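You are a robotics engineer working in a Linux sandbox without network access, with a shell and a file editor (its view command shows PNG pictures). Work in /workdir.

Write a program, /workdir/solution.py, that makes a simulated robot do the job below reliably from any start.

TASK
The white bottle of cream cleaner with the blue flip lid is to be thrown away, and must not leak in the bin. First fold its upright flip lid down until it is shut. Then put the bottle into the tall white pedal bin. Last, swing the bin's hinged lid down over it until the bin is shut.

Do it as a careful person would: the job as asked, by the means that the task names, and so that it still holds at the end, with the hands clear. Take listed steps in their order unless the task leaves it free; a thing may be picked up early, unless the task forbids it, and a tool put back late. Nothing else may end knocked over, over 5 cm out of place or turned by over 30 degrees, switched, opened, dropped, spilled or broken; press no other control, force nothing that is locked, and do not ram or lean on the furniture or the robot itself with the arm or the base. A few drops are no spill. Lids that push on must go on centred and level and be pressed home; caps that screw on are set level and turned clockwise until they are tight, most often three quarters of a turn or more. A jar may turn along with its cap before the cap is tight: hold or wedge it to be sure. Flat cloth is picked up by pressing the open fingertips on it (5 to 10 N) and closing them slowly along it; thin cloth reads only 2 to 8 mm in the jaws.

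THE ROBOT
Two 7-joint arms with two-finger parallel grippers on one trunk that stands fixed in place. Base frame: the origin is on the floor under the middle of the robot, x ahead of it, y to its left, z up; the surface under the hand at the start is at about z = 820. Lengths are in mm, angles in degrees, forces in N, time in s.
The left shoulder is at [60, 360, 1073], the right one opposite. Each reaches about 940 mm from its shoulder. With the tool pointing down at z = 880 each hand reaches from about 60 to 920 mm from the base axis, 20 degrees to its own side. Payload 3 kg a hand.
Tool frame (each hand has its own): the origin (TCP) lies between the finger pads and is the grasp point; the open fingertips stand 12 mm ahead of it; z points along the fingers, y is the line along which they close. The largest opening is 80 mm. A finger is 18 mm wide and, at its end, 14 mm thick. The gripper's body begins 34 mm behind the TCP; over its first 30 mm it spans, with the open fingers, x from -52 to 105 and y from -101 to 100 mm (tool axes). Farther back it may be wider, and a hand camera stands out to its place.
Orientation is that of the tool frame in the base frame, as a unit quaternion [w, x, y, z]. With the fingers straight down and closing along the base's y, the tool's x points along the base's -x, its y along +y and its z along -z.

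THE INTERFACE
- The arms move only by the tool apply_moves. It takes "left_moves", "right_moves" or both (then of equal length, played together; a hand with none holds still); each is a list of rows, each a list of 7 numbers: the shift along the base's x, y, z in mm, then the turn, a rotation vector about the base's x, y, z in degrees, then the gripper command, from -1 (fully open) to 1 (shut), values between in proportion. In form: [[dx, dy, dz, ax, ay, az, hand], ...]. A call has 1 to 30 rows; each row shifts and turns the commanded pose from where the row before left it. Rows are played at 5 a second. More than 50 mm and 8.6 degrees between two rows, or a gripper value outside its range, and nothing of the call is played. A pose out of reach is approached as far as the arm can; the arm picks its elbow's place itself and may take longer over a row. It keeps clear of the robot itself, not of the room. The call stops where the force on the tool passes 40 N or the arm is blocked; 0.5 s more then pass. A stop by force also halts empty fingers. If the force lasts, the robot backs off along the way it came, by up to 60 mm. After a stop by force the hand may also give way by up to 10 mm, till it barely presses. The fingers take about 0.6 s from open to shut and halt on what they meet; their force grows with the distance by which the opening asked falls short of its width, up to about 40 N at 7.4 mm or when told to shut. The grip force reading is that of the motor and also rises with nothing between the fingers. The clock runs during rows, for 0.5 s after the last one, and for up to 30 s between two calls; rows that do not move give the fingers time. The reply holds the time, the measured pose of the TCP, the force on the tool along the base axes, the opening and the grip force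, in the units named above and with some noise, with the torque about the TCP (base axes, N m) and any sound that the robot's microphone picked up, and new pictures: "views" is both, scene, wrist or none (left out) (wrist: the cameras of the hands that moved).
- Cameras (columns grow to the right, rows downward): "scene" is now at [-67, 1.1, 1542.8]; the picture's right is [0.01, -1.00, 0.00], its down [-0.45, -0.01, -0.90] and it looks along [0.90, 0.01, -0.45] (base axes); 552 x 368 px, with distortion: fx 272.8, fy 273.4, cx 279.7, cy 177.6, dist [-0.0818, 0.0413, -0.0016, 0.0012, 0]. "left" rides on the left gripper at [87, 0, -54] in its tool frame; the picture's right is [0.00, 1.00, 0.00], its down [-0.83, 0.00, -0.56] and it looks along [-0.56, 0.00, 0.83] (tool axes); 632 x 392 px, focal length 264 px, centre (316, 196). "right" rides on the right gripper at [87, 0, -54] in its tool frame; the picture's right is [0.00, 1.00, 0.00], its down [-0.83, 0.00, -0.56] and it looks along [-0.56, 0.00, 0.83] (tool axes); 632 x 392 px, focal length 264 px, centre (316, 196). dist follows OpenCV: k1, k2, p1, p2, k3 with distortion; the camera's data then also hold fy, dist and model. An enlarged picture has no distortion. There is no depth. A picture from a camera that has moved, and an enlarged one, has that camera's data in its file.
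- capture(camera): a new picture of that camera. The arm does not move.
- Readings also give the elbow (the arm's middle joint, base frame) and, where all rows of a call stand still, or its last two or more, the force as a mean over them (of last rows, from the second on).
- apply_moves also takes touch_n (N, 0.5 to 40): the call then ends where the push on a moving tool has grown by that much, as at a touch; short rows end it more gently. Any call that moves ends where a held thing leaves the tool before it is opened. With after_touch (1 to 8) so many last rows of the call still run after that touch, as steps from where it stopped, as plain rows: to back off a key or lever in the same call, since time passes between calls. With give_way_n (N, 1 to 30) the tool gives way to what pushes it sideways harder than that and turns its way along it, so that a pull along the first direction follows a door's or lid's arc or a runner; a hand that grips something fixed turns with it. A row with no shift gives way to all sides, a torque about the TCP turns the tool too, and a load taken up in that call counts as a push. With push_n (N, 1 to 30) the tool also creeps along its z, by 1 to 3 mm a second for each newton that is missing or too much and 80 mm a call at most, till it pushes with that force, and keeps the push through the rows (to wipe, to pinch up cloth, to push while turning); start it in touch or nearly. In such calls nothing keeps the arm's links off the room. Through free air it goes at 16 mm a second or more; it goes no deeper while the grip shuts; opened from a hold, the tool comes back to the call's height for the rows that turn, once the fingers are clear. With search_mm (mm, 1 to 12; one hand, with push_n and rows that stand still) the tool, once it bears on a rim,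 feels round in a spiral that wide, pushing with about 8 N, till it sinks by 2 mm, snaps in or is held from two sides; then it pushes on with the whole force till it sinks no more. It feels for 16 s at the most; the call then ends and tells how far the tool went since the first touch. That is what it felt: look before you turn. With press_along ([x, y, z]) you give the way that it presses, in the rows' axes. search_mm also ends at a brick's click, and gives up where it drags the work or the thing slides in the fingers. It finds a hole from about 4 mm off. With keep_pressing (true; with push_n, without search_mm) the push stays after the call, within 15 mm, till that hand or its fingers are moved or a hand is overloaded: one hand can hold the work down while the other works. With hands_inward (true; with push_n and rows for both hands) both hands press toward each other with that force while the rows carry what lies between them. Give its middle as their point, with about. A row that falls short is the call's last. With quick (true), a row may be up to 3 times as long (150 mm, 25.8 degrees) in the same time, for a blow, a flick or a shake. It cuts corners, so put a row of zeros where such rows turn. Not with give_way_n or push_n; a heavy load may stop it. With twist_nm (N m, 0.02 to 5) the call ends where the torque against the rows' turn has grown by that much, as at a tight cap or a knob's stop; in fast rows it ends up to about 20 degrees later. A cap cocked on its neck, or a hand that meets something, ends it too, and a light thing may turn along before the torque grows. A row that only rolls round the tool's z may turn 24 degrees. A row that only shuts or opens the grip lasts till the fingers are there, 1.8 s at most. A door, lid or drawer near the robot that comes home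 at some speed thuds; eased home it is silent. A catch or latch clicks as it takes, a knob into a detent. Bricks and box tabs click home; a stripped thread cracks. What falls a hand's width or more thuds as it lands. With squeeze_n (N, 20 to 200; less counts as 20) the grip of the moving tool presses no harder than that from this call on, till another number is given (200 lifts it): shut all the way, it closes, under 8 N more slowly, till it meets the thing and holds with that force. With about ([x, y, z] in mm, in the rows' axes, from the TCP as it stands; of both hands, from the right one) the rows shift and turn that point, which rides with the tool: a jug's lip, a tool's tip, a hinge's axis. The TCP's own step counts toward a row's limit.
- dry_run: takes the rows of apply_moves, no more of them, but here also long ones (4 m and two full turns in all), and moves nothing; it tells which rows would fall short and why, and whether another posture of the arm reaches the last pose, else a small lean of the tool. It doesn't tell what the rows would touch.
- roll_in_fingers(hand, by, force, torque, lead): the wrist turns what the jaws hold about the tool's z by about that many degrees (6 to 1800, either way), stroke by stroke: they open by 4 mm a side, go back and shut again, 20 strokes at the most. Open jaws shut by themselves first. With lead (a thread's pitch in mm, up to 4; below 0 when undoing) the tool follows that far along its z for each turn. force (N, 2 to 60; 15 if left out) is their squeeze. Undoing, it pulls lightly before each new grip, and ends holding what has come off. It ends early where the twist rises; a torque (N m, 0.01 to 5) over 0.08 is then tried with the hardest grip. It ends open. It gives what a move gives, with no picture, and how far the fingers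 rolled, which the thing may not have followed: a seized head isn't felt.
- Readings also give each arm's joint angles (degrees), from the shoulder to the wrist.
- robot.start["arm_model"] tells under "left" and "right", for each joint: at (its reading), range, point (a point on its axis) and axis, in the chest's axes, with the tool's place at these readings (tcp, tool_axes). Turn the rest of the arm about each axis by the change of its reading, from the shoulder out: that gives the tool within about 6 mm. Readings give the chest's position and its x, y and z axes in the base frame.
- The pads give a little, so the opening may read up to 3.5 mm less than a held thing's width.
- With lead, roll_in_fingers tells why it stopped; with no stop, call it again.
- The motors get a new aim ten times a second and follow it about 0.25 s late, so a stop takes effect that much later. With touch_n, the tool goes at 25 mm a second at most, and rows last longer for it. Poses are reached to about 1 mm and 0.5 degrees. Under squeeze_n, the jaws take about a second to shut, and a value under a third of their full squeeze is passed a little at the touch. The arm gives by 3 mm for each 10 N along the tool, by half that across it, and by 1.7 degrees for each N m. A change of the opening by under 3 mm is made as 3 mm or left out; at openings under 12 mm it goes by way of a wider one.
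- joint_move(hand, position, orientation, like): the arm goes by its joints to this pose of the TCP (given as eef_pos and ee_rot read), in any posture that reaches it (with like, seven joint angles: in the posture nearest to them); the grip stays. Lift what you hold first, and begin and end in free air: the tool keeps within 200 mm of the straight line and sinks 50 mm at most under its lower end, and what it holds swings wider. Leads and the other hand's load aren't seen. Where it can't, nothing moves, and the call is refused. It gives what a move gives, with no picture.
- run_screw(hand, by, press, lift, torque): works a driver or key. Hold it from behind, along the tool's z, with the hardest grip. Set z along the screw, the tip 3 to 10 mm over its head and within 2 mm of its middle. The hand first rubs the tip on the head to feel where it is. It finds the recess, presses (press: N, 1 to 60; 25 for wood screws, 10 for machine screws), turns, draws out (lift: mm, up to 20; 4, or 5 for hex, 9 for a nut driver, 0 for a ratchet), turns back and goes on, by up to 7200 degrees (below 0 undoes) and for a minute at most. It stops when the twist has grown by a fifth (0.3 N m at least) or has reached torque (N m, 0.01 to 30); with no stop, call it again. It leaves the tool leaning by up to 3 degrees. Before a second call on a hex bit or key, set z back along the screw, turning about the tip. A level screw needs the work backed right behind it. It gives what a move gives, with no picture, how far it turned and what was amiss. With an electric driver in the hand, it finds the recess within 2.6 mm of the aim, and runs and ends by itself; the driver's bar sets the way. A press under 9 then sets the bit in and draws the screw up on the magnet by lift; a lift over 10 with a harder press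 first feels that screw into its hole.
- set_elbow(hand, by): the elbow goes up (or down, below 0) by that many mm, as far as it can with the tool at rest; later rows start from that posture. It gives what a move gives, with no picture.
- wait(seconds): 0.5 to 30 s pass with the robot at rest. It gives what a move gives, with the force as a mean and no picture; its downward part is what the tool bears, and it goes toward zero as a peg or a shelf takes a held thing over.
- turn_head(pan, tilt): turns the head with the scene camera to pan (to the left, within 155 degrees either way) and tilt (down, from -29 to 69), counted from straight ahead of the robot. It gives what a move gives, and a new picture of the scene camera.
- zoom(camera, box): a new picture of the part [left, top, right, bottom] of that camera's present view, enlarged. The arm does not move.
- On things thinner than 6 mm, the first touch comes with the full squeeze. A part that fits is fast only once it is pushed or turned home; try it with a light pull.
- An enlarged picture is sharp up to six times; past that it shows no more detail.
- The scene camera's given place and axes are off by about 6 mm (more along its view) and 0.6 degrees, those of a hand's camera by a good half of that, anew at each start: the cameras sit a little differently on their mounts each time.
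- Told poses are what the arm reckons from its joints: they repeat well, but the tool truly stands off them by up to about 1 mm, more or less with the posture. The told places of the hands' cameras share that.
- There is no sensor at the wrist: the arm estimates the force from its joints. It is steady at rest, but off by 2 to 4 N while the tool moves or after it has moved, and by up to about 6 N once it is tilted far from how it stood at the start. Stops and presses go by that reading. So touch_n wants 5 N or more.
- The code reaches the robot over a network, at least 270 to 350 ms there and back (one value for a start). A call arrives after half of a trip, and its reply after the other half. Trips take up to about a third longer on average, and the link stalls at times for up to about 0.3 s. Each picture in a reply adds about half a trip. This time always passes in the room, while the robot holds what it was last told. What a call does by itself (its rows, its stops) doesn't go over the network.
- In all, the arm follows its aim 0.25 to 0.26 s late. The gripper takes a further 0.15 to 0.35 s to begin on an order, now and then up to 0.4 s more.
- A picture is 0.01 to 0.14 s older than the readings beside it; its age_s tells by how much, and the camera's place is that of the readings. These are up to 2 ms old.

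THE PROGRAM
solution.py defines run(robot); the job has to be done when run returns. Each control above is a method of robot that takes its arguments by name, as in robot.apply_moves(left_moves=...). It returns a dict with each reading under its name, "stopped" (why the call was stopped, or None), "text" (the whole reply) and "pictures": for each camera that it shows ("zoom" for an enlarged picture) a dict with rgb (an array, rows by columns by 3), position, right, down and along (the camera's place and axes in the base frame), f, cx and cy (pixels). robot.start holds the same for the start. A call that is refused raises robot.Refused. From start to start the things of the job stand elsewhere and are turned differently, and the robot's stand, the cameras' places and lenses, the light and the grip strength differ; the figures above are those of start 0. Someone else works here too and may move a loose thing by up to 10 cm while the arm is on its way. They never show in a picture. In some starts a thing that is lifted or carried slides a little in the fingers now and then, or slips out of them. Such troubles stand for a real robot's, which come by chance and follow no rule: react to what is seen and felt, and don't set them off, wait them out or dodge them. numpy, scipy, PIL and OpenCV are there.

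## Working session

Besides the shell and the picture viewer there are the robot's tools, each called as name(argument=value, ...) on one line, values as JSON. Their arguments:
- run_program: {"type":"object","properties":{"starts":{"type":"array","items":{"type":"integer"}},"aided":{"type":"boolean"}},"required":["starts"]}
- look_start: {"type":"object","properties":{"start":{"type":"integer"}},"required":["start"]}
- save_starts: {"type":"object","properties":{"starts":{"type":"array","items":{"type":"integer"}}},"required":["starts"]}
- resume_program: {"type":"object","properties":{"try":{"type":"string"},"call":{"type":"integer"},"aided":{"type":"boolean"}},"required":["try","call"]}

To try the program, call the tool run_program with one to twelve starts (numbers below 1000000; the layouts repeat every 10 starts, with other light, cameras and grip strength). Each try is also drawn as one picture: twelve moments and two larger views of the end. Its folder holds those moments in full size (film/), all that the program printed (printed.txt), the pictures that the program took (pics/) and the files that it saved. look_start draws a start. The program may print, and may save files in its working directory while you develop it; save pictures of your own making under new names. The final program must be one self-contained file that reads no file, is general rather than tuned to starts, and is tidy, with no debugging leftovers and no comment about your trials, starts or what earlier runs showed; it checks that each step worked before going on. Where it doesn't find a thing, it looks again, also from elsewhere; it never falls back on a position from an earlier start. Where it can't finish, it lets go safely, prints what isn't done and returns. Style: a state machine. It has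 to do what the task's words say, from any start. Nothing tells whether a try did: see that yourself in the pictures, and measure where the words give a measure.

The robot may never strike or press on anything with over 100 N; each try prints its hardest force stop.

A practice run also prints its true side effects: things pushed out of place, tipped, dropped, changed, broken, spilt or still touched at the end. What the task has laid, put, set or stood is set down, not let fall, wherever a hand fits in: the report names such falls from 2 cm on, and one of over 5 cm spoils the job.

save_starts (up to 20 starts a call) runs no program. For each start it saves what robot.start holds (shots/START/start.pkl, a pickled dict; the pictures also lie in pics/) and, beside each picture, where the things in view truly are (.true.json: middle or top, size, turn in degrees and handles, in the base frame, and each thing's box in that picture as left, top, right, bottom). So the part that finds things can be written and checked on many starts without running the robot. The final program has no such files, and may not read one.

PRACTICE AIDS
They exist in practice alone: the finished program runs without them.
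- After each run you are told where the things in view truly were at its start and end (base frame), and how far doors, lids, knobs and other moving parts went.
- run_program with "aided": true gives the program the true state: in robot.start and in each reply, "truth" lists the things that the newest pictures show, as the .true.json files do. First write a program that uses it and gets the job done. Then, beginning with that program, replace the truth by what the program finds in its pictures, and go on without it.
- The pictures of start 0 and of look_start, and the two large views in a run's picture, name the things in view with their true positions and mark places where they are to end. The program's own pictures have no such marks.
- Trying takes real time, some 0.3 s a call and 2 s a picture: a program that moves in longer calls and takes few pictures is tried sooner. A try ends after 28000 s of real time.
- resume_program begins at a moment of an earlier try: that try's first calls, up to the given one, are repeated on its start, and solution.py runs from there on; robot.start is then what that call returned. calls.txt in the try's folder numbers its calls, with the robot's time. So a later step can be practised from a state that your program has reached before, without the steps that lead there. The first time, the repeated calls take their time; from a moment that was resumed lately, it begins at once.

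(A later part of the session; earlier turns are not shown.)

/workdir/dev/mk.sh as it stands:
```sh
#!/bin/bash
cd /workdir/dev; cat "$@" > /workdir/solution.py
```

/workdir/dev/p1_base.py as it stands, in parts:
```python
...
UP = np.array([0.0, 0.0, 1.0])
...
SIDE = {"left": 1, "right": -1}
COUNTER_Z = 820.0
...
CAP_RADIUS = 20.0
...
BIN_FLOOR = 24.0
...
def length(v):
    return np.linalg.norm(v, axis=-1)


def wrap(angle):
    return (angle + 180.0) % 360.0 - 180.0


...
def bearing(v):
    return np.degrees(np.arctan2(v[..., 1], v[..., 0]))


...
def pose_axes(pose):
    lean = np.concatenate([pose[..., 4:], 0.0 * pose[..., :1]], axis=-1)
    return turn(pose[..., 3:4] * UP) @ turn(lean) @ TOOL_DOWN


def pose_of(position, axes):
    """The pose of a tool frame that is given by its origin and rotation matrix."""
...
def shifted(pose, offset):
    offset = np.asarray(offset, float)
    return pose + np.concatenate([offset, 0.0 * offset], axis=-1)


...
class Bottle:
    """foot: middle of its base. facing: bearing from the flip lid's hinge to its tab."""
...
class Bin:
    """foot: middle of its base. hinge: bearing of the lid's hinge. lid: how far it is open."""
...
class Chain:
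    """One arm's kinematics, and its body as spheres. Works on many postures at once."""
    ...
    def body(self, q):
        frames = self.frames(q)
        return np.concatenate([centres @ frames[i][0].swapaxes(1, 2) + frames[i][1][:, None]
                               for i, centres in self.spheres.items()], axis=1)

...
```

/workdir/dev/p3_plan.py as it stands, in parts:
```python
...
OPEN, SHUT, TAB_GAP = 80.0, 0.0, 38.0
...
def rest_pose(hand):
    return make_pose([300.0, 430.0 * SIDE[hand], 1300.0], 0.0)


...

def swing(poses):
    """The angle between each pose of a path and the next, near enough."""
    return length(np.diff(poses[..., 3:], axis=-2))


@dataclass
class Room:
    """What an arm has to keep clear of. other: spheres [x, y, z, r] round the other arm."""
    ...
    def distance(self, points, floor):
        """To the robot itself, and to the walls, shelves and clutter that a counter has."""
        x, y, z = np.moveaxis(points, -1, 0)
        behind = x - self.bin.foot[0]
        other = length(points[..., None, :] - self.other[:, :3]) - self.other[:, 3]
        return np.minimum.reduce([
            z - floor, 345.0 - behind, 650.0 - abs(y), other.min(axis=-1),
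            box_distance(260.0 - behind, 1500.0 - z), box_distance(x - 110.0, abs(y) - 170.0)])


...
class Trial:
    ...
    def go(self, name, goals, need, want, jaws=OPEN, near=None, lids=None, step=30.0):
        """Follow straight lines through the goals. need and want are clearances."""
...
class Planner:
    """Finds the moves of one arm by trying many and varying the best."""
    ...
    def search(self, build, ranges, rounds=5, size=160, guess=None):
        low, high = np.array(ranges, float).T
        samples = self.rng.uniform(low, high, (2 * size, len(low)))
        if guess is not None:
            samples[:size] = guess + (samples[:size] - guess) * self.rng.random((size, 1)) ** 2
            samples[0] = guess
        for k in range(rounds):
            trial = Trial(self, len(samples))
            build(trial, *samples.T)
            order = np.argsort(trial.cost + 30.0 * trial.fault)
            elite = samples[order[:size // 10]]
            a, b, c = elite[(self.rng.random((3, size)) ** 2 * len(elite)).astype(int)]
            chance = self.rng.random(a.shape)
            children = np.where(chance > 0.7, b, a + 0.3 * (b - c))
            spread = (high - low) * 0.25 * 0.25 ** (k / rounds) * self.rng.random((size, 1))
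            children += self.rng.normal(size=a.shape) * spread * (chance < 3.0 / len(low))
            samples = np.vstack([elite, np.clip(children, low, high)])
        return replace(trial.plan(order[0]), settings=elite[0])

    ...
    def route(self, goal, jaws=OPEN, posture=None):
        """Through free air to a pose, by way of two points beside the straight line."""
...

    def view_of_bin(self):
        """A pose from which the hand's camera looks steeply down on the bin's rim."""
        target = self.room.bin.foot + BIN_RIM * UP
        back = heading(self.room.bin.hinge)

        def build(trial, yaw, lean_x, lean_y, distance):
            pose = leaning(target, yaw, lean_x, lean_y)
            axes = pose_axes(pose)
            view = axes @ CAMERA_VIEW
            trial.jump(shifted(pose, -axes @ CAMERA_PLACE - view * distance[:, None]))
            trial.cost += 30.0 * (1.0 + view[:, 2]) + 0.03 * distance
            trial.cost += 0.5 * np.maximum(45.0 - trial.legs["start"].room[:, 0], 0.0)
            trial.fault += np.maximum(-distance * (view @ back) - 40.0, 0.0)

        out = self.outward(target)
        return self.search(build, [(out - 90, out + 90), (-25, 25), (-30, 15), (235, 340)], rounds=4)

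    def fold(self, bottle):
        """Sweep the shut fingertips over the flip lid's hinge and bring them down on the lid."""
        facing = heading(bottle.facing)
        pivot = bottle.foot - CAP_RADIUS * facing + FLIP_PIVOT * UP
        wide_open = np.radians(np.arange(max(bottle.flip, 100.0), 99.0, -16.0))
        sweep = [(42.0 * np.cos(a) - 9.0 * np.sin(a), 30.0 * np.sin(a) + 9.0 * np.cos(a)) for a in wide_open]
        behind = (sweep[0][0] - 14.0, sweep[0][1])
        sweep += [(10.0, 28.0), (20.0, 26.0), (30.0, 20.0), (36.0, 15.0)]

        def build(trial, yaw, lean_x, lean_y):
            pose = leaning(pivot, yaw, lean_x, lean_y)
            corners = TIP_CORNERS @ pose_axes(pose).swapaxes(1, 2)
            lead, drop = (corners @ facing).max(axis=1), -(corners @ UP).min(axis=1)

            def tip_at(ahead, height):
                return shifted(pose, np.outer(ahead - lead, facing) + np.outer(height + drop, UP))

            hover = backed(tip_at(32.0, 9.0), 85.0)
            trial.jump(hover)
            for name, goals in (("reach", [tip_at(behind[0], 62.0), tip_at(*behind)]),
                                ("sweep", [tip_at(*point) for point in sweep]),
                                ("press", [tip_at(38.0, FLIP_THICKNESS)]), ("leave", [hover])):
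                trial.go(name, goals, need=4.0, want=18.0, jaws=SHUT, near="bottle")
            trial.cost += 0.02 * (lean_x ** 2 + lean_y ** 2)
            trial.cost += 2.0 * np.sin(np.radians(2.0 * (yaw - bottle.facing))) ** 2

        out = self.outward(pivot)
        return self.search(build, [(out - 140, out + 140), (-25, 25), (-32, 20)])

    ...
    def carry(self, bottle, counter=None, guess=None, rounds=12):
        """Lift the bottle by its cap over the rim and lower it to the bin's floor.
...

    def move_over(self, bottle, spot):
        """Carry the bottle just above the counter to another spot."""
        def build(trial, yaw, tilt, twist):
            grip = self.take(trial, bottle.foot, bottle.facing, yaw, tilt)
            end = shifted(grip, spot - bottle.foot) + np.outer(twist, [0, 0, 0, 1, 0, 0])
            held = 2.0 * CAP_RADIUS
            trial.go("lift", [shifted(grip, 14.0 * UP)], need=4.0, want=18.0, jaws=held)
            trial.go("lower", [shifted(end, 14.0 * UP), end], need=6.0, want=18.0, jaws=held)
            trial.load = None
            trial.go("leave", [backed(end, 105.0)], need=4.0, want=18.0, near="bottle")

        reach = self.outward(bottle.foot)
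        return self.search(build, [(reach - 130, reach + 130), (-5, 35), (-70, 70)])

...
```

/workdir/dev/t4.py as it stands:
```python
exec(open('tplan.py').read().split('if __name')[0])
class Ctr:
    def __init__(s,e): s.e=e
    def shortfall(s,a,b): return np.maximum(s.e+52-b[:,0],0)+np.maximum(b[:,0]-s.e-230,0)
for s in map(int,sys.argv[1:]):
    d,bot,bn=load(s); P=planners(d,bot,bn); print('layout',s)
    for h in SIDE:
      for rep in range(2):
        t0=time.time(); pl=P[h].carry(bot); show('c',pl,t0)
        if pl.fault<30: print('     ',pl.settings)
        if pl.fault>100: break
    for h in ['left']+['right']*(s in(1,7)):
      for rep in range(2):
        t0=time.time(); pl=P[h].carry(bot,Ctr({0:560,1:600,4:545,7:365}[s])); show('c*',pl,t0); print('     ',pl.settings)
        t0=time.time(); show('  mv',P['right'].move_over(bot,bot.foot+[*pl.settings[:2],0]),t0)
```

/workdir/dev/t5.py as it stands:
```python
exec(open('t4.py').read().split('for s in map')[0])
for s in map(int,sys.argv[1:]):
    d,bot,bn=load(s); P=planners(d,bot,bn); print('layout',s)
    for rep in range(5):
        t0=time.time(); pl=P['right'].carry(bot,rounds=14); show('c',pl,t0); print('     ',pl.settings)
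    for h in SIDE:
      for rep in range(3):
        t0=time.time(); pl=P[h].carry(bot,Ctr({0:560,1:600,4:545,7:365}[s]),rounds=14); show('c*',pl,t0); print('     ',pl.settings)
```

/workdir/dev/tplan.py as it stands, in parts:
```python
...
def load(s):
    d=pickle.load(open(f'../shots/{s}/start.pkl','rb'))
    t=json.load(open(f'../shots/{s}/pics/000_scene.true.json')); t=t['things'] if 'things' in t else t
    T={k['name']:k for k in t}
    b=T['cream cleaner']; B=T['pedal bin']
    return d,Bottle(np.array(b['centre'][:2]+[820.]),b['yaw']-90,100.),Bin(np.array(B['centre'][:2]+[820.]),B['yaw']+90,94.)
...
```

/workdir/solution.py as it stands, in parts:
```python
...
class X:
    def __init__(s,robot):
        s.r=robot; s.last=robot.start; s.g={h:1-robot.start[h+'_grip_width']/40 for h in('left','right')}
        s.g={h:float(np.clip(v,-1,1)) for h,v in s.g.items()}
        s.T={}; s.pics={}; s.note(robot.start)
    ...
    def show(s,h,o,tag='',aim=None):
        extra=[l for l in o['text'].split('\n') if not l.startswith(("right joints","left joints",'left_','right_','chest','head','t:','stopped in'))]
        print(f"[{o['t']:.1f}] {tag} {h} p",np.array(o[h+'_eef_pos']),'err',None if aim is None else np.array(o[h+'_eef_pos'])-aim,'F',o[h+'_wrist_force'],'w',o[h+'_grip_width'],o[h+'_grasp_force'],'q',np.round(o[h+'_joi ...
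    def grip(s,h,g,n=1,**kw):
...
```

View /workdir/m.png

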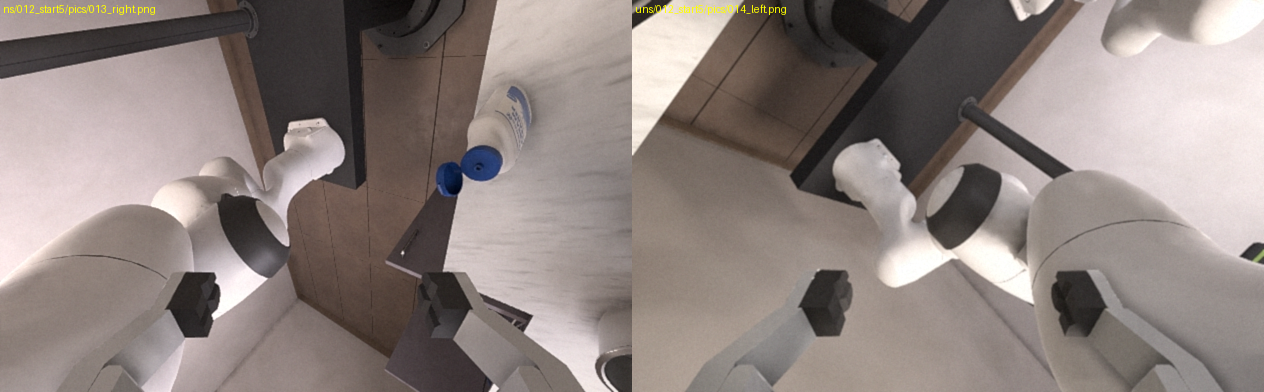

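```bash
cd /workdir/dev; export OMP_NUM_THREADS=1; sed -i 's/box_distance(x - 110.0, abs(y) - 170.0)\])/np.hypot(x + 80.0, y) - 100.0])/' p3_plan.py
cat >> t5.py <<'E'
E
(python3 t5.py 7 > /tmp/a.txt &  python3 tplan.py cs 0 2 3 6 8 > /tmp/b.txt; wait); cat /tmp/a.txt /tmp/b.txt
```

```text
layout 7
  c     right  cost  10.0 fault    0.0 t 5.4 start:103 reach:48 lift:73 over:23 lower:12 leave:11 [ 478. -254. 1120.   76.    0.    4.]
      [  0.   0.  76.  -4. 128. -99.  -2.  48. 191. 206.  49.  60.   7.  62.  20. 118.  -2.   4.  -2.   9.  -0.]
  c     right  cost  10.7 fault    0.0 t 5.8 start:104 reach:48 lift:77 over:26 lower:10 leave:10 [ 477. -260. 1120.   14.    0.    1.]
      [   0.    0.   14.   -1.  206. -143.   17.    7.  188.  192.   45.   99.    7.   88.   39.   37.    4.   19.    1.    5.    3.]
  c     right  cost   9.3 fault    0.0 t 5.9 start:109 reach:48 lift:76 over:25 lower:11 leave:11 [ 476. -260. 1120.   32.    0.    0.]
      [   0.    0.   32.   -0.  226. -138.   17.   27.  186.  192.   39.   90.    6.   75.   33.  106.    2.   13.   -1.   11.   -0.]
  c     right  cost   9.9 fault    0.0 t 5.5 start:110 reach:48 lift:68 over:24 lower:11 leave:10 [ 475. -261. 1120.   25.    0.   -1.]
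      [   0.    0.   25.    1.  145. -143.   20.   79.  179.  168.   49.   85.    7.   57.   26.  116.   -2.   -3.   -4.   14.   -0.]
  c     right  cost  10.0 fault    0.0 t 4.8 start:115 reach:48 lift:76 over:24 lower:11 leave:11 [ 476. -259. 1120.   77.    0.    1.]
      [  0.   0.  77.  -1. 170. -69. -30.  42. 193. 221.  49.  80.   4.  72.  29.  80.  -2.  10.  -1.   7.   0.]
  c*    left   cost  11.5 fault    0.0 t 5.0 start:40 reach:20 lift:25 over:27 lower:12 leave:12 [ 421. -219. 1120.  -96.    0.   -2.]
      [-55.  37. -96.   2. 173. -54. -81.  82. 194. 230.  26.  17.  -0.  80.  42. -34.  -2.   4.   0.   8.   0.]
  c*    left   cost  12.4 fault    0.0 t 5.0 start:42 reach:21 lift:27 over:27 lower:11 leave:11 [ 425. -205. 1120.  -99.    0.    2.]
      [ -50.   59.  -99.   -2.  129. -101.  -89.   28.  187.  225.   37.  -99.    1.   43.   37.  -47.   -3.   15.   -1.    7.    2.]
  c*    left   cost  11.5 fault    0.0 t 4.8 start:46 reach:21 lift:27 over:24 lower:12 leave:12 [ 417. -215. 1120.  -96.    0.    1.]
      [ -58.   48.  -96.   -1.  179. -114.  -64.   55.  190.  201.   33.  -59.    1.   67.   35.  -67.   -0.    6.   -0.    8.    1.]
  c*    right  cost  11.7 fault    0.0 t 5.3 start:115 reach:48 lift:72 over:24 lower:10 leave:10 [ 455. -263. 1120.   19.    0.    1.]
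      [ -22.   -4.   19.   -1.  171. -126.  -21.   88.  185.  214.   34.   98.    7.   75.   33.   29.    1.    9.    0.    5.    3.]
  c*    right  cost  10.9 fault    0.0 t 5.2 start:133 reach:48 lift:71 over:26 lower:10 leave:11 [ 546. -302. 1120.   25.    0.   -1.]
      [  71.  -42.   25.    1.  140. -152.    1.   19.  194.  220.   39.   80.    5.   64.   35.  113.   -7.   -1.    1.   13.   -1.]
  c*    right  cost  14.8 fault    0.0 t 5.6 start:120 reach:48 lift:76 over:24 lower:9 leave:9 [ 461. -260. 1120.   16.    0.   -5.]
      [  -7.    2.   16.    5.  140. -149.    2.   78.  178.  211.    7.   99.   11.   69.   48.  -22.   -5.    7.    2.    3.    4.]
layout 0
  c     left   cost  60.3 fault  114.4 t 5.3 start:114 reach:49 lift:69 over:23 lower:8 leave:10 [ 604. -269. 1117.  -54.    0.  -16.]
  s     left   cost   4.9 fault    0.0 t 1.6 start:40 reach:15 swing:7 leave:31 [ 639.  328. 1489.    5.   -3.  -24.]
  c     right  cost  56.5 fault    5.6 t 4.8 start:150 reach:49 lift:74 over:22 lower:-2 leave:5 [ 627. -320. 1117.  103.    0.  -16.]
  s     right  cost  88.7 fault  132.6 t 2.1 start:23 reach:-21 swing:-8 leave:17 [ 585.  316. 1430.  218.    8.   92.]
layout 2
  c     left   cost  10.0 fault    0.0 t 4.6 start:48 reach:46 lift:36 over:25 lower:12 leave:12 [ 428. -283. 1120.  -72.    0.   -2.]
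  s     left   cost   9.4 fault    0.0 t 1.6 start:24 reach:13 swing:7 leave:26 [ 652.  204. 1476.  -78.    7.  -50.]
  c     right  cost   8.3 fault    0.0 t 4.3 start:153 reach:48 lift:70 over:25 lower:12 leave:12 [ 432. -285. 1120.   38.    0.    2.]
  s     right  cost   8.3 fault    0.0 t 1.3 start:31 reach:15 swing:7 leave:25 [ 651.   62. 1440.  -88.    2.   87.]
layout 3
  c     left   cost   8.2 fault    0.0 t 3.8 start:73 reach:48 lift:60 over:29 lower:12 leave:12 [ 491. -191. 1120.    7.    0.   -0.]
  s     left   cost   9.2 fault    0.0 t 1.3 start:24 reach:11 swing:7 leave:24 [ 649.  108. 1431. -107.   -5.   94.]
  c     right  cost   7.9 fault    0.0 t 3.9 start:151 reach:48 lift:75 over:25 lower:12 leave:12 [ 480. -194. 1120.   14.    0.   -6.]
  s     right  cost   8.4 fault    0.0 t 1.4 start:28 reach:10 swing:7 leave:24 [ 651.  113. 1435.  -86.    1.   92.]
layout 6
  c     left   cost  54.1 fault   12.9 t 4.1 start:51 reach:31 lift:42 over:19 lower:8 leave:8 [ 675. -182. 1117.  -43.    0.  -16.]
  s     left   cost   5.2 fault    0.0 t 1.3 start:38 reach:15 swing:7 leave:31 [ 672.  245. 1486.   -9.   -5.  -29.]
  c     right  cost  10.2 fault    0.0 t 3.9 start:57 reach:48 lift:59 over:25 lower:11 leave:11 [ 680. -200. 1119.   -6.    0.   -9.]
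  s     right  cost  20.9 fault    0.0 t 1.5 start:24 reach:9 swing:7 leave:26 [ 622.  245. 1428.  214.   20.   90.]
layout 8
  c     left   cost   8.4 fault    0.0 t 3.8 start:25 reach:21 lift:21 over:25 lower:12 leave:12 [ 416.  -57. 1120.  -66.    0.    3.]
  s     left   cost   9.0 fault    0.0 t 1.4 start:25 reach:13 swing:7 leave:7 [ 701.  205. 1476.  -77.    6.  -51.]
  c     right  cost   9.6 fault    0.0 t 3.9 start:55 reach:44 lift:44 over:25 lower:12 leave:12 [ 414.  -63. 1120.   96.    0.   -7.]
  s     right  cost   8.4 fault    0.0 t 1.3 start:25 reach:7 swing:7 leave:25 [ 700.   63. 1432.  -86.    2.   95.]
```

```bash
cd /workdir/dev; cat > p4_job.py <<'E'

# ======================================================================================
# The job
# ======================================================================================


class Setback(Exception):
    """A step didn't work. The job gets its hands clear, looks again and goes on."""


class Rig:
    """The robot, with the poses and jaw openings that its hands were last told."""

    def __init__(self, robot):
        self.robot, self.reply = robot, robot.start
        self.chains = {hand: Chain(robot.start, hand) for hand in SIDE}
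        self.poses = {hand: self.measured_pose(hand, 0.0) for hand in SIDE}
        self.jaws = {hand: self.read(hand, "grip_width") for hand in SIDE}
        self.mounts = {hand: np.zeros(6) for hand in SIDE}

    def read(self, hand, name):
        return np.array(self.reply[f"{hand}_{name}"], float)

    def posture(self, hand):
        return np.radians(self.read(hand, "joint angles"))

    def measured_pose(self, hand, near_yaw):
        axes = Rotation.from_quat(np.roll(self.read(hand, "ee_rot"), -1)).as_matrix()
        pose = pose_of(self.read(hand, "eef_pos"), axes)
        pose[3] = near_yaw + wrap(pose[3] - near_yaw)
        return pose

    def outline(self, hand):
        """A few large spheres round an arm."""
        chain, some = self.chains[hand], [1, 4, 7, 10, 13, 17, 20, 28, 32, 33, 37, 40]
        return np.column_stack([chain.body(self.posture(hand)[None])[0, some], chain.radii[some] + 25.0])

    def look(self, camera):
        reply = self.robot.capture(camera=camera)
        return View(reply["pictures"][camera], self.mounts.get(camera))

    def zoom(self, camera, view, point, size):
        """An enlarged picture of what lies within size of a point."""
        height, width = view.rgb.shape[:2]
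        half = np.array([width / height, 1.0]) * np.clip(view.scale(point) * size, height / 12, height / 2)
        middle = np.clip(view.project(point), half, [width, height] - half)
        box = np.concatenate([np.ceil(middle - half), np.floor(middle + half)])
        reply = self.robot.zoom(camera=camera, box=box.astype(int).tolist())
        return View(reply["pictures"]["zoom"], self.mounts.get(camera))

    def step_through(self, hand, poses, **options):
        """Play one row for each pose. Returns why the arm stopped early, or None."""
        for first in range(0, len(poses), 30):
            path = np.vstack([self.poses[hand], poses[first:first + 30]])
            axes = pose_axes(path)
            turns = Rotation.from_matrix(axes[1:] @ axes[:-1].swapaxes(1, 2)).as_rotvec(degrees=True)
            grip = np.full(len(turns), np.clip(1.0 - self.jaws[hand] / 40.0, -1.0, 1.0))
            rows = np.column_stack([np.diff(path[:, :3], axis=0), turns, grip])
            self.reply = self.robot.apply_moves(**{f"{hand}_moves": rows.tolist()}, **options)
            measured, self.poses[hand] = self.measured_pose(hand, path[-1, 3]), path[-1]
            if self.reply["stopped"] or "out of reach" in self.reply["text"]:
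                self.poses[hand] = measured
                return self.reply["stopped"] or "out of reach"
        return None

    def follow(self, hand, *legs, fastest=48.0, **options):
        """Move along legs of a plan, the slower the less room there is."""
        poses = np.vstack([self.poses[hand]] + [leg.poses[1:] for leg in legs])
        room = ndimage.minimum_filter1d(np.concatenate([leg.room for leg in legs]), 2)
        stride = np.minimum(np.maximum(1.4 * room, 11.0), fastest)
        angle = length(np.diff(poses[:, 3:], axis=0)) + abs(np.diff(poses[:, 3])) * 0.2
        rows = np.maximum(np.maximum(length(np.diff(poses[:, :3], axis=0)), 3.0 * angle) / stride, angle / 8.0)
        clock = np.concatenate([[0.0], np.cumsum(rows + 1e-6)])
        ticks = np.linspace(0.0, clock[-1], int(np.ceil(clock[-1])) + 1)[1:]
        return self.step_through(hand, np.column_stack([np.interp(ticks, clock, p) for p in poses.T]), **options)

    def shift(self, hand, offset, stride, **options):
        count = max(1, int(np.ceil(length(offset) / stride)))
        steps = np.outer(np.arange(1, count + 1) / count, offset)
        return self.step_through(hand, shifted(self.poses[hand], steps), **options)

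    def set_jaws(self, hand, opening):
        self.jaws[hand] = opening
        self.step_through(hand, self.poses[hand][None])
        return self.read(hand, "grip_width")

    def holds_cap(self, hand):
        return abs(self.read(hand, "grip_width") - 2.0 * CAP_RADIUS) < 5.0


class Job:
    """The state machine. Each state is a method that returns the next state."""

    MAX_STATES = 60
    MAX_SETBACKS = 8

    def __init__(self, robot):
        self.rig, self.rng = Rig(robot), np.random.default_rng(0)
        self.bin = self.bottle = self.counter = self.seen_bin = None
        self.carry_plan = self.spot = None
        self.done = []

    def run(self):
        state, setbacks = self.draw_back, 0
        for _ in range(self.MAX_STATES):
            try:
                state = state()
            except (Setback, self.rig.robot.Refused) as trouble:
                print(f"Setback in {state.__name__}: {trouble}")
                setbacks += 1
                state = self.get_clear if setbacks < self.MAX_SETBACKS else None
            if state is None:
                break

    # ---- Getting about ----

    def planner(self, hand):
        other = self.rig.outline("left" if hand == "right" else "right")
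        return Planner(hand, self.rig.chains[hand], self.rig.posture(hand), self.rig.poses[hand],
                       Room(self.bin, self.bottle, other), self.rng)

    def play(self, plan, *names, **options):
        trouble = self.rig.follow(plan.hand, *(plan.legs[name] for name in names), **options)
        if trouble:
            raise Setback(trouble)

    def travel(self, hand, goal, posture=None):
        if length(goal - self.rig.poses[hand]) < 0.5:
            return
        for _ in range(3):
            plan = self.planner(hand).route(goal, posture=posture)
            if plan.feasible:
                return self.play(plan, "route")
        raise Setback(f"no free way for the {hand} hand")

    def go_to_start(self, plan):
        """Bring the plan's hand to where the plan begins, with the other hand at rest."""
        if not plan.feasible:
            raise Setback("no hand can reach")
        other = "left" if plan.hand == "right" else "right"
        self.travel(other, rest_pose(other))
        self.travel(plan.hand, plan.legs["start"].poses[-1], plan.legs["start"].q)

    def best_hand(self, make_plan, point, good):
        """The plan of the hand that is nearer to a point if it is good, else the better one."""
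        plans = []
        for hand in sorted(SIDE, key=lambda hand: length(self.rig.chains[hand].shoulder - point)):
            planner = self.planner(hand)
            planner.room.other = planner.room.other[:1]
            plans.append(make_plan(planner))
            if plans[-1].rank < good:
                break
        return min(plans, key=lambda plan: plan.rank)

    def look_at_bottle(self, hand):
        """Measure the bottle with the hand's camera. Returns how far it is from where it was thought."""
        bottle = fit_bottle(self.rig.look(hand), self.bottle)
        if bottle is None:
            raise Setback("the bottle isn't where it was")
        moved, self.bottle = length(bottle.foot - self.bottle.foot), bottle
        return moved

    def hover_over_bottle(self, plan, make_plan):
        """Go to a plan's start, look at the bottle from there, and plan anew for what is seen."""
        for _ in range(4):
            self.go_to_start(plan)
            moved = self.look_at_bottle(plan.hand)
            plan, before = make_plan(self.planner(plan.hand), plan.settings), self.rig.poses[plan.hand]
            if moved < 25.0 and length(plan.legs["start"].poses[-1] - before) < 40.0:
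                break
        self.go_to_start(plan)
        return plan

    def take_cap(self, plan):
        self.play(plan, "reach", fastest=22.0)
        self.rig.set_jaws(plan.hand, SHUT)
        if not self.rig.holds_cap(plan.hand):
            raise Setback("the jaws missed the cap")

    def set_down(self, plan, *names):
        """Carry the bottle along the legs, feel for the ground over the last bit and let go."""
        legs = [plan.legs[name] for name in names]
        end = legs[-1].poses[-1]
        poses = legs[-1].poses.copy()
        poses[:, 2] = np.maximum(poses[:, 2], end[2] + 10.0)
        trouble = self.rig.follow(plan.hand, *legs[:-1], replace(legs[-1], poses=poses))
        if trouble or not self.rig.holds_cap(plan.hand):
            raise Setback(trouble or "the bottle slipped out")
        self.rig.shift(plan.hand, -15.0 * UP, 2.5, touch_n=6.0)
        self.rig.set_jaws(plan.hand, OPEN)
        self.play(plan, "leave", fastest=30.0)

    # ---- The states ----

    def draw_back(self):
        """Both hands come back from the counter, out of the head camera's sight."""
        for hand in SIDE:
            start = self.rig.poses[hand]
            count = int(length(rest_pose(hand) - start) / 45.0) + 1
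            self.rig.step_through(hand, np.linspace(start, rest_pose(hand), count + 1)[1:])
        return self.find_bin

    def find_bin(self):
        view = self.rig.look("scene")
        self.bin = find_bin(view)
        self.bin = self.seen_bin = fit_bin([self.rig.zoom("scene", view, self.bin.foot + 380.0 * UP, 330.0)], self.bin)
        self.bottle = find_bottle(view, self.bin)
        self.bottle = fit_bottle(self.rig.zoom("scene", view, self.bottle.foot + 130.0 * UP, 160.0), self.bottle)
        self.counter = Counter(view, self.bottle, self.bin)
        return self.measure_bin

    def measure_bin(self):
        """Two looks with the hand turned between them tell the bin's place and the camera's error."""
        plan = self.best_hand(Planner.view_of_bin, self.bin.foot, 25.0)
        self.go_to_start(plan)
        views = [self.rig.look(plan.hand)]
        self.go_to_start(self.planner(plan.hand).view_of_bin(unlike=self.rig.poses[plan.hand][3]))
        views.append(self.rig.look(plan.hand))
        self.bin = fit_bin(views, self.bin)
        return self.fold_flip_lid

    def fold_flip_lid(self):
        plan = self.best_hand(lambda planner: planner.fold(self.bottle), self.bottle.foot, 20.0)
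        hand = plan.hand
        plan = self.hover_over_bottle(plan, lambda planner, guess: planner.fold(self.bottle, guess))
        self.rig.set_jaws(hand, SHUT)
        self.play(plan, "reach", fastest=22.0)
        self.play(plan, "sweep", fastest=7.0)
        shut = plan.legs["press"].poses[-1]
        self.rig.shift(hand, shut[:3] - 4.0 * UP - self.rig.poses[hand][:3], 1.5, touch_n=12.0)
        print("   press height", self.rig.read(hand, "eef_pos")[2] - shut[2])
        self.play(plan, "leave", fastest=30.0)
        self.rig.set_jaws(hand, OPEN)
        self.look_at_bottle(hand)
        if self.bottle.flip > 12.0:
            return self.fold_flip_lid
        return self.choose_hand

    def choose_hand(self):
        """Find a hand that can take the bottle into the bin, if need be from another spot."""
        plan = self.best_hand(lambda planner: planner.carry(self.bottle), self.bottle.foot, 22.0)
        self.carry_plan = plan
        if plan.rank < 30.0:
            return self.put_in_bin
        other = self.best_hand(lambda planner: planner.carry(self.bottle, self.counter), self.bin.foot, 22.0)
        if other.rank + 10.0 > plan.rank:
            return self.put_in_bin
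        self.spot = self.bottle.foot + np.append(other.settings[:2], 0.0)
        self.carry_plan = other
        return self.move_bottle

    def move_bottle(self):
        plan = self.best_hand(lambda planner: planner.move_over(self.bottle, self.spot), self.bottle.foot, 20.0)
        plan = self.hover_over_bottle(plan, lambda planner, guess: planner.move_over(self.bottle, self.spot, guess))
        self.take_cap(plan)
        self.set_down(plan, "lift", "lower")
        self.bottle = replace(self.bottle, foot=self.spot, facing=self.bottle.facing + plan.settings[2])
        self.look_at_bottle(plan.hand)
        if self.bottle.flip > 12.0:
            return self.fold_flip_lid
        self.travel(plan.hand, rest_pose(plan.hand)) if plan.hand != self.carry_plan.hand else None
        self.carry_plan = self.planner(self.carry_plan.hand).carry(self.bottle, guess=self.carry_plan.settings)
        return self.put_in_bin

    def put_in_bin(self):
        plan = self.hover_over_bottle(
            self.carry_plan, lambda planner, guess: planner.carry(self.bottle, guess=guess, rounds=4))
        self.rig.look("scene")
        self.take_cap(plan)
        self.set_down(plan, "lift", "over", "lower")
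        end = plan.legs["lower"].poses[-1]
        self.bottle = replace(self.bottle, foot=np.append(end[:2], COUNTER_Z + BIN_FLOOR))
        self.look_at_bottle(plan.hand)
        self.go_to_start(self.planner(plan.hand).view_of_bin())
        self.bin = fit_bin([self.rig.look(plan.hand)], self.bin)
        return self.shut_bin

    def shut_bin(self):
        self.bottle = None
        plan = self.best_hand(Planner.shut_bin, self.bin.pivot, 14.0)
        self.rig.jaws[plan.hand] = TAB_GAP
        self.go_to_start(plan)
        self.rig.look(plan.hand)
        self.play(plan, "reach")
        self.play(plan, "swing", fastest=16.0)
        self.bin = replace(self.bin, lid=0.0)
        self.play(plan, "leave")
        self.travel(plan.hand, rest_pose(plan.hand))
        self.rig.look("scene")
        return None

    def get_clear(self):
        self.rig.look("scene")
        return None


def run(robot):
    Job(robot).run()
E
python3 - <<'E'
s=open('p3_plan.py').read()
s=s.replace("def view_of_bin(self):","def view_of_bin(self, unlike=None):")
s=s.replace("""            trial.fault += np.maximum(-distance * (view @ back) - 40.0, 0.0)
""","""            trial.fault += np.maximum(-distance * (view @ back) - 40.0, 0.0)
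            if unlike is not None:
                trial.cost += 0.4 * np.maximum(90.0 - abs(yaw - unlike), 0.0)
""")
s=s.replace("(out - 90, out + 90), (-25, 25), (-30, 15), (235, 340)]","(out - 110, out + 110), (-25, 25), (-30, 15), (235, 340)]")
s=s.replace("def fold(self, bottle):","def fold(self, bottle, guess=None):").replace("(-25, 25), (-32, 20)])","(-25, 25), (-32, 20)], guess=guess)")
s=s.replace("def move_over(self, bottle, spot):","def move_over(self, bottle, spot, guess=None):").replace("(-5, 35), (-70, 70)])","(-5, 35), (-70, 70)], guess=guess)")
s=s.replace("""        if guess is not None:
""","""        if guess is not None:
            guess = np.clip(guess, low, high)
""")
a=s.index("def swing(poses):"); b=s.index("@dataclass\nclass Room")
s=s[:a]+s[b:]
open('p3_plan.py','w').write(s)
E
cat > d_truth.py <<'E'

# ---- dev: vision replaced by truth ----
class View:
    def __init__(s,p,mount=None): s.p=p; s.rgb=p['rgb']
    def scale(s,pt): return s.p['f']/((pt-s.p['position'])@s.p['along'])
    def project(s,pt):
        r=pt-s.p['position']; return np.array([s.p['cx'],s.p['cy']])+s.scale(pt)*np.array([r@s.p['right'],r@s.p['down']])
def find_bin(v): return true_bin()
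def fit_bin(v,g): return true_bin()
def find_bottle(v,b): return true_bottle()
def fit_bottle(v,g): return true_bottle()
class Counter:
    def __init__(s,v,bot,bn): s.e=bn.foot[0]-127
    def shortfall(s,a,b): return np.maximum(s.e+52-b[:,0],0)+np.maximum(b[:,0]-s.e-230,0)
E
cat > d_log.py <<'E'

# ---- dev: logging ----
import builtins, pickle, time, traceback
np.set_printoptions(precision=1,suppress=True,linewidth=200)
def print(*a):
    with open('log.txt','a') as f: builtins.print(*a,file=f)
TRUTH={}; SHOTS=[]; STATE=['']
def true_bin():
    B=TRUTH['pedal bin']; L=TRUTH['pedal bin lid']
    return Bin(np.array(B['centre'][:2]+[820.]),float(bearing(np.cross(L['axis'],UP))),L['now'])
def true_bottle():
    b=TRUTH['cream cleaner']; f=TRUTH['cream cleaner flip lid']
    return Bottle(np.array(b['centre'][:2]+[b['foot_top_z'][0]]),float(bearing(np.cross(UP,f['axis']))),f['now'])
class Spy:
    def __init__(s,r): s.r=r; s.start=r.start; s.Refused=r.Refused; s.n=0; s.last=r.start; s.note(r.start); s.prev=None
    def note(s,o):
        for t in o.get('truth') or []: TRUTH[t['name']]=t
    def __getattr__(s,name):
        def call(**k):
            o=getattr(s.r,name)(**k); s.n+=1; s.note(o)
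            if 'left_eef_pos' in o: s.last=o
            for cam,p in (o.get('pictures') or {}).items():
                SHOTS.append(dict(state=STATE[0],call=s.n,cam=k.get('camera',cam),zoom=cam=='zoom',pic=p,truth={n:t for n,t in TRUTH.items() if 'cream' in n or 'pedal' in n},fresh=[t['name'] for t in o.get('truth') or []],
                    read={n:v for n,v in s.last.items() if n.startswith(('left_','right_'))}))
            extra=[l for l in o['text'].split('\n') if l.startswith('heard') or 'reach' in l or 'slid' in l]
            if name=='apply_moves':
                h='left' if 'left_moves' in k else 'right'
                print(f"  #{s.n} [{o['t']:.1f}] {h} {len(k[h+'_moves'])}r p",np.array(o[h+'_eef_pos']),'F',o[h+'_wrist_force'],'w',o[h+'_grip_width'],o[h+'_grasp_force'],'q',np.round(o[h+'_joint angles']).astype(int).tolist(),(o['stopped'] or '')[:80],*[e[:150] for e in extra])
            else: print(f"  #{s.n} {name}",k,*extra)
            if 'cream cleaner' in TRUTH and 'pedal bin lid' in TRUTH and 'cream cleaner flip lid' in TRUTH:
                b=TRUTH['cream cleaner']; now=f"bottle {b['centre']} tilt {b['tilt']} flip {TRUTH['cream cleaner flip lid']['now']} bin {TRUTH['pedal bin']['centre'][:2]} {TRUTH['pedal bin']['yaw']} lid {TRUTH['pedal bin lid']['now']}"
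                if now!=s.prev: print('        TRUTH',now); s.prev=now
            return o
        return call
def _wrap_plan(name):
    f=getattr(Planner,name)
    def g(self,*a,**k):
        t=time.process_time(); p=f(self,*a,**k)
        if name!='route' or p.settings is not None: print(f"    plan {name} {p.hand} cost {p.cost:.1f} fault {p.fault:.1f} t {time.process_time()-t:.1f}",' '.join(f'{n}:{l.room.min():.0f}' for n,l in p.legs.items()),'' if name=='route' else np.round(p.settings).astype(int).tolist(), 'q',np.round(np.degrees(list(p.legs.values())[0].q)).astype(int).tolist())
        return p
    setattr(Planner,name,g)
for _n in [n for n in vars(Planner) if not n.startswith('_') and n not in ('search','outward','take')]: _wrap_plan(_n)
def _wrap_state(name):
    f=getattr(Job,name)
    def g(self):
        STATE[0]=name; print('STATE',name); return f(self)
    g.__name__=name; setattr(Job,name,g)
_names=list(vars(Job))
for _n in _names[_names.index('draw_back'):]:
    if callable(getattr(Job,_n)) and not _n.startswith('_'): _wrap_state(_n)
_run=run
def run(robot):
    try: _run(Spy(robot))
    except Exception: print(traceback.format_exc()); raise
    finally: pickle.dump(SHOTS,open('shots.pkl','wb'))
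E
./mk.sh p1_base.py d_truth.py p3_plan.py p4_job.py d_log.py; python3 -c "
exec(open('../solution.py').read())
import json
for t in json.load(open('../shots/2/pics/000_scene.true.json'))['things']: TRUTH[t['name']]=t
builtins.print(true_bin(),true_bottle())" || python3 -c "
import json; print(json.load(open('../shots/2/pics/000_scene.true.json')).keys())"
```

```text
Bin(foot=array([500., 140., 820.]), hinge=0.0, lid=94.0) Bottle(foot=array([ 429., -287.,  820.]), facing=70.65567072787886, flip=100.0)
```

run_program(starts=[3,0], aided=true)

```text
start 3: the program ran to its end; ended at 91 s after 42 calls; force stops 0; side effects: none; picture: runs/013_start3/film.png
truly, at the start (base frame, mm): cream cleaner flip lid middle [472.0, -211.0, 1046.0], turned to 100.0 degrees (shut 0.0, open 150.0); cream cleaner middle [491.0, -191.0, 923.0], turned 137.0 degrees; pedal bin middle [500.0, 190.0, 992.0], turned -90.0 degrees; pedal bin lid middle [648.0, 190.0, 1294.0], turned to 94.0 degrees (shut 0.0, open 94.0); saucepan lid middle [632.0, -550.0, 935.0], turned 0.0 degrees; spice jar middle [875.0, 303.0, 1620.0], turned -82.0 degrees; rice cooker lid middle [883.0, 250.0, 1035.0], turned -90.0 degrees; spice jar middle [871.0, 240.0, 1620.0], turned -99.0 degrees
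truly, at the end (base frame, mm): cream cleaner flip lid middle [518.0, 200.0, 1054.0], turned to -0.0 degrees (shut 0.0, open 150.0); cream cleaner middle [518.0, 200.0, 947.0], turned 132.0 degrees; pedal bin middle [507.0, 197.0, 992.0], turned -85.0 degrees; pedal bin lid middle [506.0, 197.0, 1183.0], turned to -0.0 degrees (shut 0.0, open 94.0); measuring jug middle [400.0, 555.0, 892.0], turned -90.0 degrees
truly, parts that move: cream cleaner flip lid turns from 0 (shut) to 150 (open) degrees: 100 at the start, -0 to 100 on the way, -0 at the end; pedal bin lid turns from 0 (shut) to 94 (open) degrees: 94 at the start, -0 to 94 on the way, -0 at the end; kitchen scale tare button slides from 0 (shut) to 2 (open) mm: -0 at the start, -0 to -0 on the way, -0 at the end; pedal turns from 0 (shut) to 6 (open) degrees: -0 at the start, -0 to -0 on the way, -0 at the end; rice cooker heat dial turns from 210 (shut) to 0 (open) degrees: 210 at the start, 210 to 210 on the way, 210 at the end

start 0: the program ran to its end; ended at 122 s after 48 calls; force stops 0; side effects: none; picture: runs/013_start0/film.png
truly, at the start (base frame, mm): cream cleaner flip lid middle [629.0, -266.0, 1046.0], turned to 100.0 degrees (shut 0.0, open 150.0); cream cleaner middle [621.0, -292.0, 923.0], turned -17.0 degrees; pedal bin middle [684.0, 177.0, 992.0], turned 5.0 degrees; pedal bin lid middle [671.0, 324.0, 1294.0], turned to 94.0 degrees (shut 0.0, open 94.0)
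truly, at the end (base frame, mm): cream cleaner flip lid middle [691.0, 171.0, 1054.0], turned to -0.0 degrees (shut 0.0, open 150.0); cream cleaner middle [691.0, 171.0, 947.0], turned -114.0 degrees; pedal bin middle [684.0, 177.0, 992.0], turned 5.0 degrees; pedal bin lid middle [684.0, 176.0, 1183.0], turned to -0.0 degrees (shut 0.0, open 94.0)
truly, parts that move: cream cleaner flip lid turns from 0 (shut) to 150 (open) degrees: 100 at the start, -0 to 100 on the way, -0 at the end; pedal bin lid turns from 0 (shut) to 94 (open) degrees: 94 at the start, -0 to 94 on the way, -0 at the end; pedal turns from 0 (shut) to 6 (open) degrees: -0 at the start, -0 to -0 on the way, -0 at the end; kitchen scale tare button slides from 0 (shut) to 2 (open) mm: -0 at the start, -0 to -0 on the way, -0 at the end; top drawer of the left unit slides from 0 (shut) to 635 (open) mm: 0 at the start, 0 to 0 on the way, 0 at the end; rice cooker heat dial turns from 210 (shut) to 0 (open) degrees: 210 at the start, 210 to 210 on the way, 210 at the end
```

```bash
cd /workdir; cut -c1-260 runs/013_start3/log.txt
```

```text
STATE draw_back
  #1 [2.1] left 7r p [ 300.4  429.4 1299.5] F [0.7, 1.2, 1.1] w 79.9 0.0 q [-4, -51, -6, 127, -5, 104, -9] 
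        TRUTH bottle [491.0, -191.0, 923.0] tilt 0 flip 100.0 bin [500.0, 190.0] -90.0 lid 94.0
  #2 [4.3] right 7r p [ 300.5 -429.5 1299.5] F [2.2, -1.6, -2.6] w 79.9 0.1 q [-1, -52, -7, 127, -6, 104, -7] 
STATE find_bin
  #3 capture {'camera': 'scene'}
  #4 zoom {'camera': 'scene', 'box': [11, 39, 424, 315]}
  #5 zoom {'camera': 'scene', 'box': [277, 204, 452, 320]}
STATE measure_bin
    plan view_of_bin left cost 10.2 fault 0.0 t 0.1 start:65 [1, 0, 15, 235] q [2, -4, 16, 85, 6, 113, 21]
  #6 [8.0] left 7r p [ 493.1  189.2 1311.7] F [-1.3, 0.6, 0.5] w 79.9 0.2 q [3, -3, 16, 84, 6, 113, 21] 
  #7 capture {'camera': 'left'}
    plan view_of_bin left cost 10.6 fault 0.0 t 0.1 start:50 [-89, 5, 15, 236] q [9, -15, 15, 99, -12, 98, -66]
  #8 [12.2] left 14r p [ 487.9  197.1 1314. ] F [0.8, -1.0, -0.1] w 79.9 0.0 q [10, -14, 15, 99, -12, 98, -66] 
  #9 capture {'camera': 'left'}
STATE fold_flip_lid
    plan fold right cost 3.3 fault 0.0 t 0.4 start:129 reach:100 sweep:87 press:81 leave:109 [-38, 0, 0] q [-7, -19, 25, 128, 9, 70, 52]
  #10 [16.7] left 14r p [ 299.2  430.3 1299.3] F [-0.3, -1.0, 0.0] w 79.9 0.0 q [-15, -51, -1, 127, -1, 104, -15] 
  #11 [19.1] right 8r p [ 489.2 -192.6 1133. ] F [2.8, -0.5, -0.2] w 79.9 0.0 q [-6, -19, 25, 128, 8, 70, 53] 
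  #12 capture {'camera': 'right'}
    plan fold right cost 1.1 fault 0.0 t 0.8 start:129 reach:100 sweep:87 press:81 leave:109 [-39, 0, 0] q [-6, -19, 25, 128, 9, 70, 53]
  #13 [21.3] right 1r p [ 489.7 -192.6 1132.7] F [2.6, -0.6, 0.1] w 79.9 0.1 q [-6, -19, 25, 128, 9, 70, 53] 
  #14 [22.9] right 1r p [ 489.7 -192.6 1132.8] F [2.6, -0.6, 0.2] w 0.0 24.0 q [-6, -19, 25, 128, 9, 70, 53] 
  #15 [24.8] right 5r p [ 446.7 -237.4 1067. ] F [-0.4, -0.3, -0.5] w 0.0 23.9 q [-6, -26, 22, 144, 11, 61, 48] 
  #16 [27.6] right 10r p [ 492.8 -189.5 1053.6] F [1.5, -0.5, -0.2] w 0.0 24.3 q [-6, -14, 26, 136, 8, 58, 55] 
        TRUTH bottle [491.0, -191.0, 923.0] tilt 0 flip 10.2 bin [500.0, 190.0] -90.0 lid 94.0
  #17 [30.0] right 8r p [ 493.8 -188.1 1046.9] F [1.7, -0.8, 7.0] w 0.0 24.0 q [-6, -14, 27, 136, 8, 56, 55]  heard: click
        TRUTH bottle [491.0, -191.0, 923.0] tilt 0 flip -0.0 bin [500.0, 190.0] -90.0 lid 94.0
   press height -0.6430296796766015
  #18 [31.4] right 3r p [ 489.6 -192.2 1133.4] F [1.0, 0.7, -0.8] w 0.0 24.0 q [-6, -19, 24, 128, 8, 70, 54] 
  #19 [33.0] right 1r p [ 489.5 -192.1 1133. ] F [0.4, 0.6, -0.4] w 79.9 0.2 q [-6, -19, 24, 128, 8, 70, 54] 
  #20 capture {'camera': 'right'}
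STATE choose_hand
    plan carry right cost 7.2 fault 0.0 t 2.6 start:140 reach:48 lift:73 over:28 lower:12 leave:12 [0, 0, 12, 2, 125, -71, -34, 40, 244, 195, 41, 57, 5, 108, 37, -7, 5, 11, 0, 8, 0] q [2, -20, 18, 132, 6, 65, 5]
STATE put_in_bin
  #21 [38.5] right 8r p [ 487.8 -190.4 1118.8] F [0.3, -0.3, -0.5] w 79.9 0.0 q [2, -20, 18, 132, 6, 64, 5] 
  #22 capture {'camera': 'right'}
    plan carry right cost 6.0 fault 0.0 t 2.0 start:141 reach:48 lift:73 over:24 lower:12 leave:12 [0, 0, 13, 2, 125, -71, 16, 36, 242, 196, 41, 35, 5, 107, 32, 3, 3, 11, 0, 7, 0] q [2, -20, 17, 132, 6, 65, 4]
  #23 [42.0] right 1r p [ 487.7 -190.6 1118.9] F [0.0, 0.2, -0.8] w 79.9 0.1 q [2, -20, 18, 132, 6, 64, 4] 
  #24 capture {'camera': 'scene'}
  #25 [44.2] right 5r p [ 491.7 -189.6 1014.5] F [1.0, -0.3, 1.5] w 79.9 0.2 q [2, -12, 19, 141, 5, 48, 5] 
  #26 [46.1] right 1r p [ 491.9 -190.1 1014.6] F [1.4, -1.1, 1.5] w 39.6 30.6 q [2, -12, 19, 141, 5, 48, 5] 
  #27 [52.6] right 28r p [ 510.6  192.2 1048.6] F [3.6, 0.3, -6.4] w 39.3 30.9 q [27, 34, 33, 79, -21, 71, 59] 
        TRUTH bottle [510.0, 192.0, 957.0] tilt 0 flip -0.0 bin [500.0, 190.0] -90.0 lid 94.0
  #28 [54.8] right 6r p [ 510.9  192.2 1038.6] F [0.7, 0.0, -5.6] w 39.3 31.3 q [27, 34, 33, 80, -21, 70, 59] stopped in row 6 (right hand): the force on the tool changed by as much as was a
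        TRUTH bottle [511.0, 192.0, 947.0] tilt 0 flip -0.0 bin [500.0, 190.0] -90.0 lid 94.0
  #29 [56.2] right 1r p [ 511.   192.2 1038.7] F [1.1, -0.1, -0.7] w 79.5 0.2 q [27, 34, 33, 80, -21, 70, 59] 
  #30 [59.1] right 10r p [ 505.5  189.4 1233.8] F [2.0, -0.2, 1.0] w 79.5 0.0 q [35, 34, 31, 50, -22, 96, 55] 
  #31 capture {'camera': 'right'}
    plan view_of_bin right cost 10.2 fault 0.0 t 0.1 start:81 [-28, 11, 15, 235] q [25, 29, 36, 50, 0, 96, 84]
    plan route right cost 0.8 fault 0.0 t 0.6 route:67  q [25, 29, 36, 50, 0, 96, 84]
  #32 [62.5] right 7r p [ 480.4  168.5 1310.1] F [3.1, 0.2, 0.7] w 79.5 0.1 q [27, 28, 32, 50, 1, 96, 83] 
  #33 capture {'camera': 'right'}
STATE shut_bin
    plan shut_bin left cost 9.2 fault 0.0 t 1.0 start:24 reach:11 swing:7 leave:19 [1, 95, -13, -2, 59, 4, 5] q [38, 37, 12, 47, -106, 122, -104]
  #34 [67.8] right 14r p [ 297.8 -430.9 1299.6] F [0.6, 0.7, 0.3] w 79.5 0.2 q [2, -52, -9, 127, -7, 104, -6] 
    plan route left cost 3.7 fault 0.0 t 1.1 route:37  q [37, 37, 12, 47, -106, 122, -104]
  #35 [75.3] left 27r p [ 648.3  107.8 1431.3] F [-2.4, -0.7, -0.4] w 38.0 0.0 q [37, 36, 12, 48, -106, 122, -103] 
  #36 capture {'camera': 'left'}
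  #37 [77.2] left 3r p [ 648.4  163.2 1436.6] F [-1.6, -3.5, 1.8] w 38.0 0.0 q [32, 26, 12, 63, -100, 119, -97] 
        TRUTH bottle [518.0, 200.0, 947.0] tilt 0 flip -0.0 bin [507.0, 197.0] -85.0 lid 90.5
  #38 [84.0] left 30r p [ 362.   170.2 1218.9] F [-1.8, -3.0, -2.1] w 38.0 0.3 q [40, -18, 23, 135, -60, 114, 21] 
        TRUTH bottle [518.0, 200.0, 947.0] tilt 0 flip -0.0 bin [507.0, 197.0] -85.0 lid 5.9
  #39 [85.6] left 4r p [ 357.1  171.2 1176.1] F [-1.9, -2.5, -0.7] w 38.0 0.0 q [40, -18, 25, 141, -61, 111, 34]  heard: thud
        TRUTH bottle [518.0, 200.0, 947.0] tilt 0 flip -0.0 bin [507.0, 197.0] -85.0 lid -0.0
  #40 [87.0] left 3r p [ 296.5  137.3 1175.7] F [-1.9, -2.0, -1.3] w 38.0 0.1 q [44, -16, 31, 138, -54, 118, 37] 
  #41 [90.4] left 13r p [ 298.8  430.8 1299.5] F [-1.0, -0.8, 0.9] w 38.0 0.1 q [33, -59, -21, 126, -19, 110, 14] 
  #42 capture {'camera': 'scene'}
```

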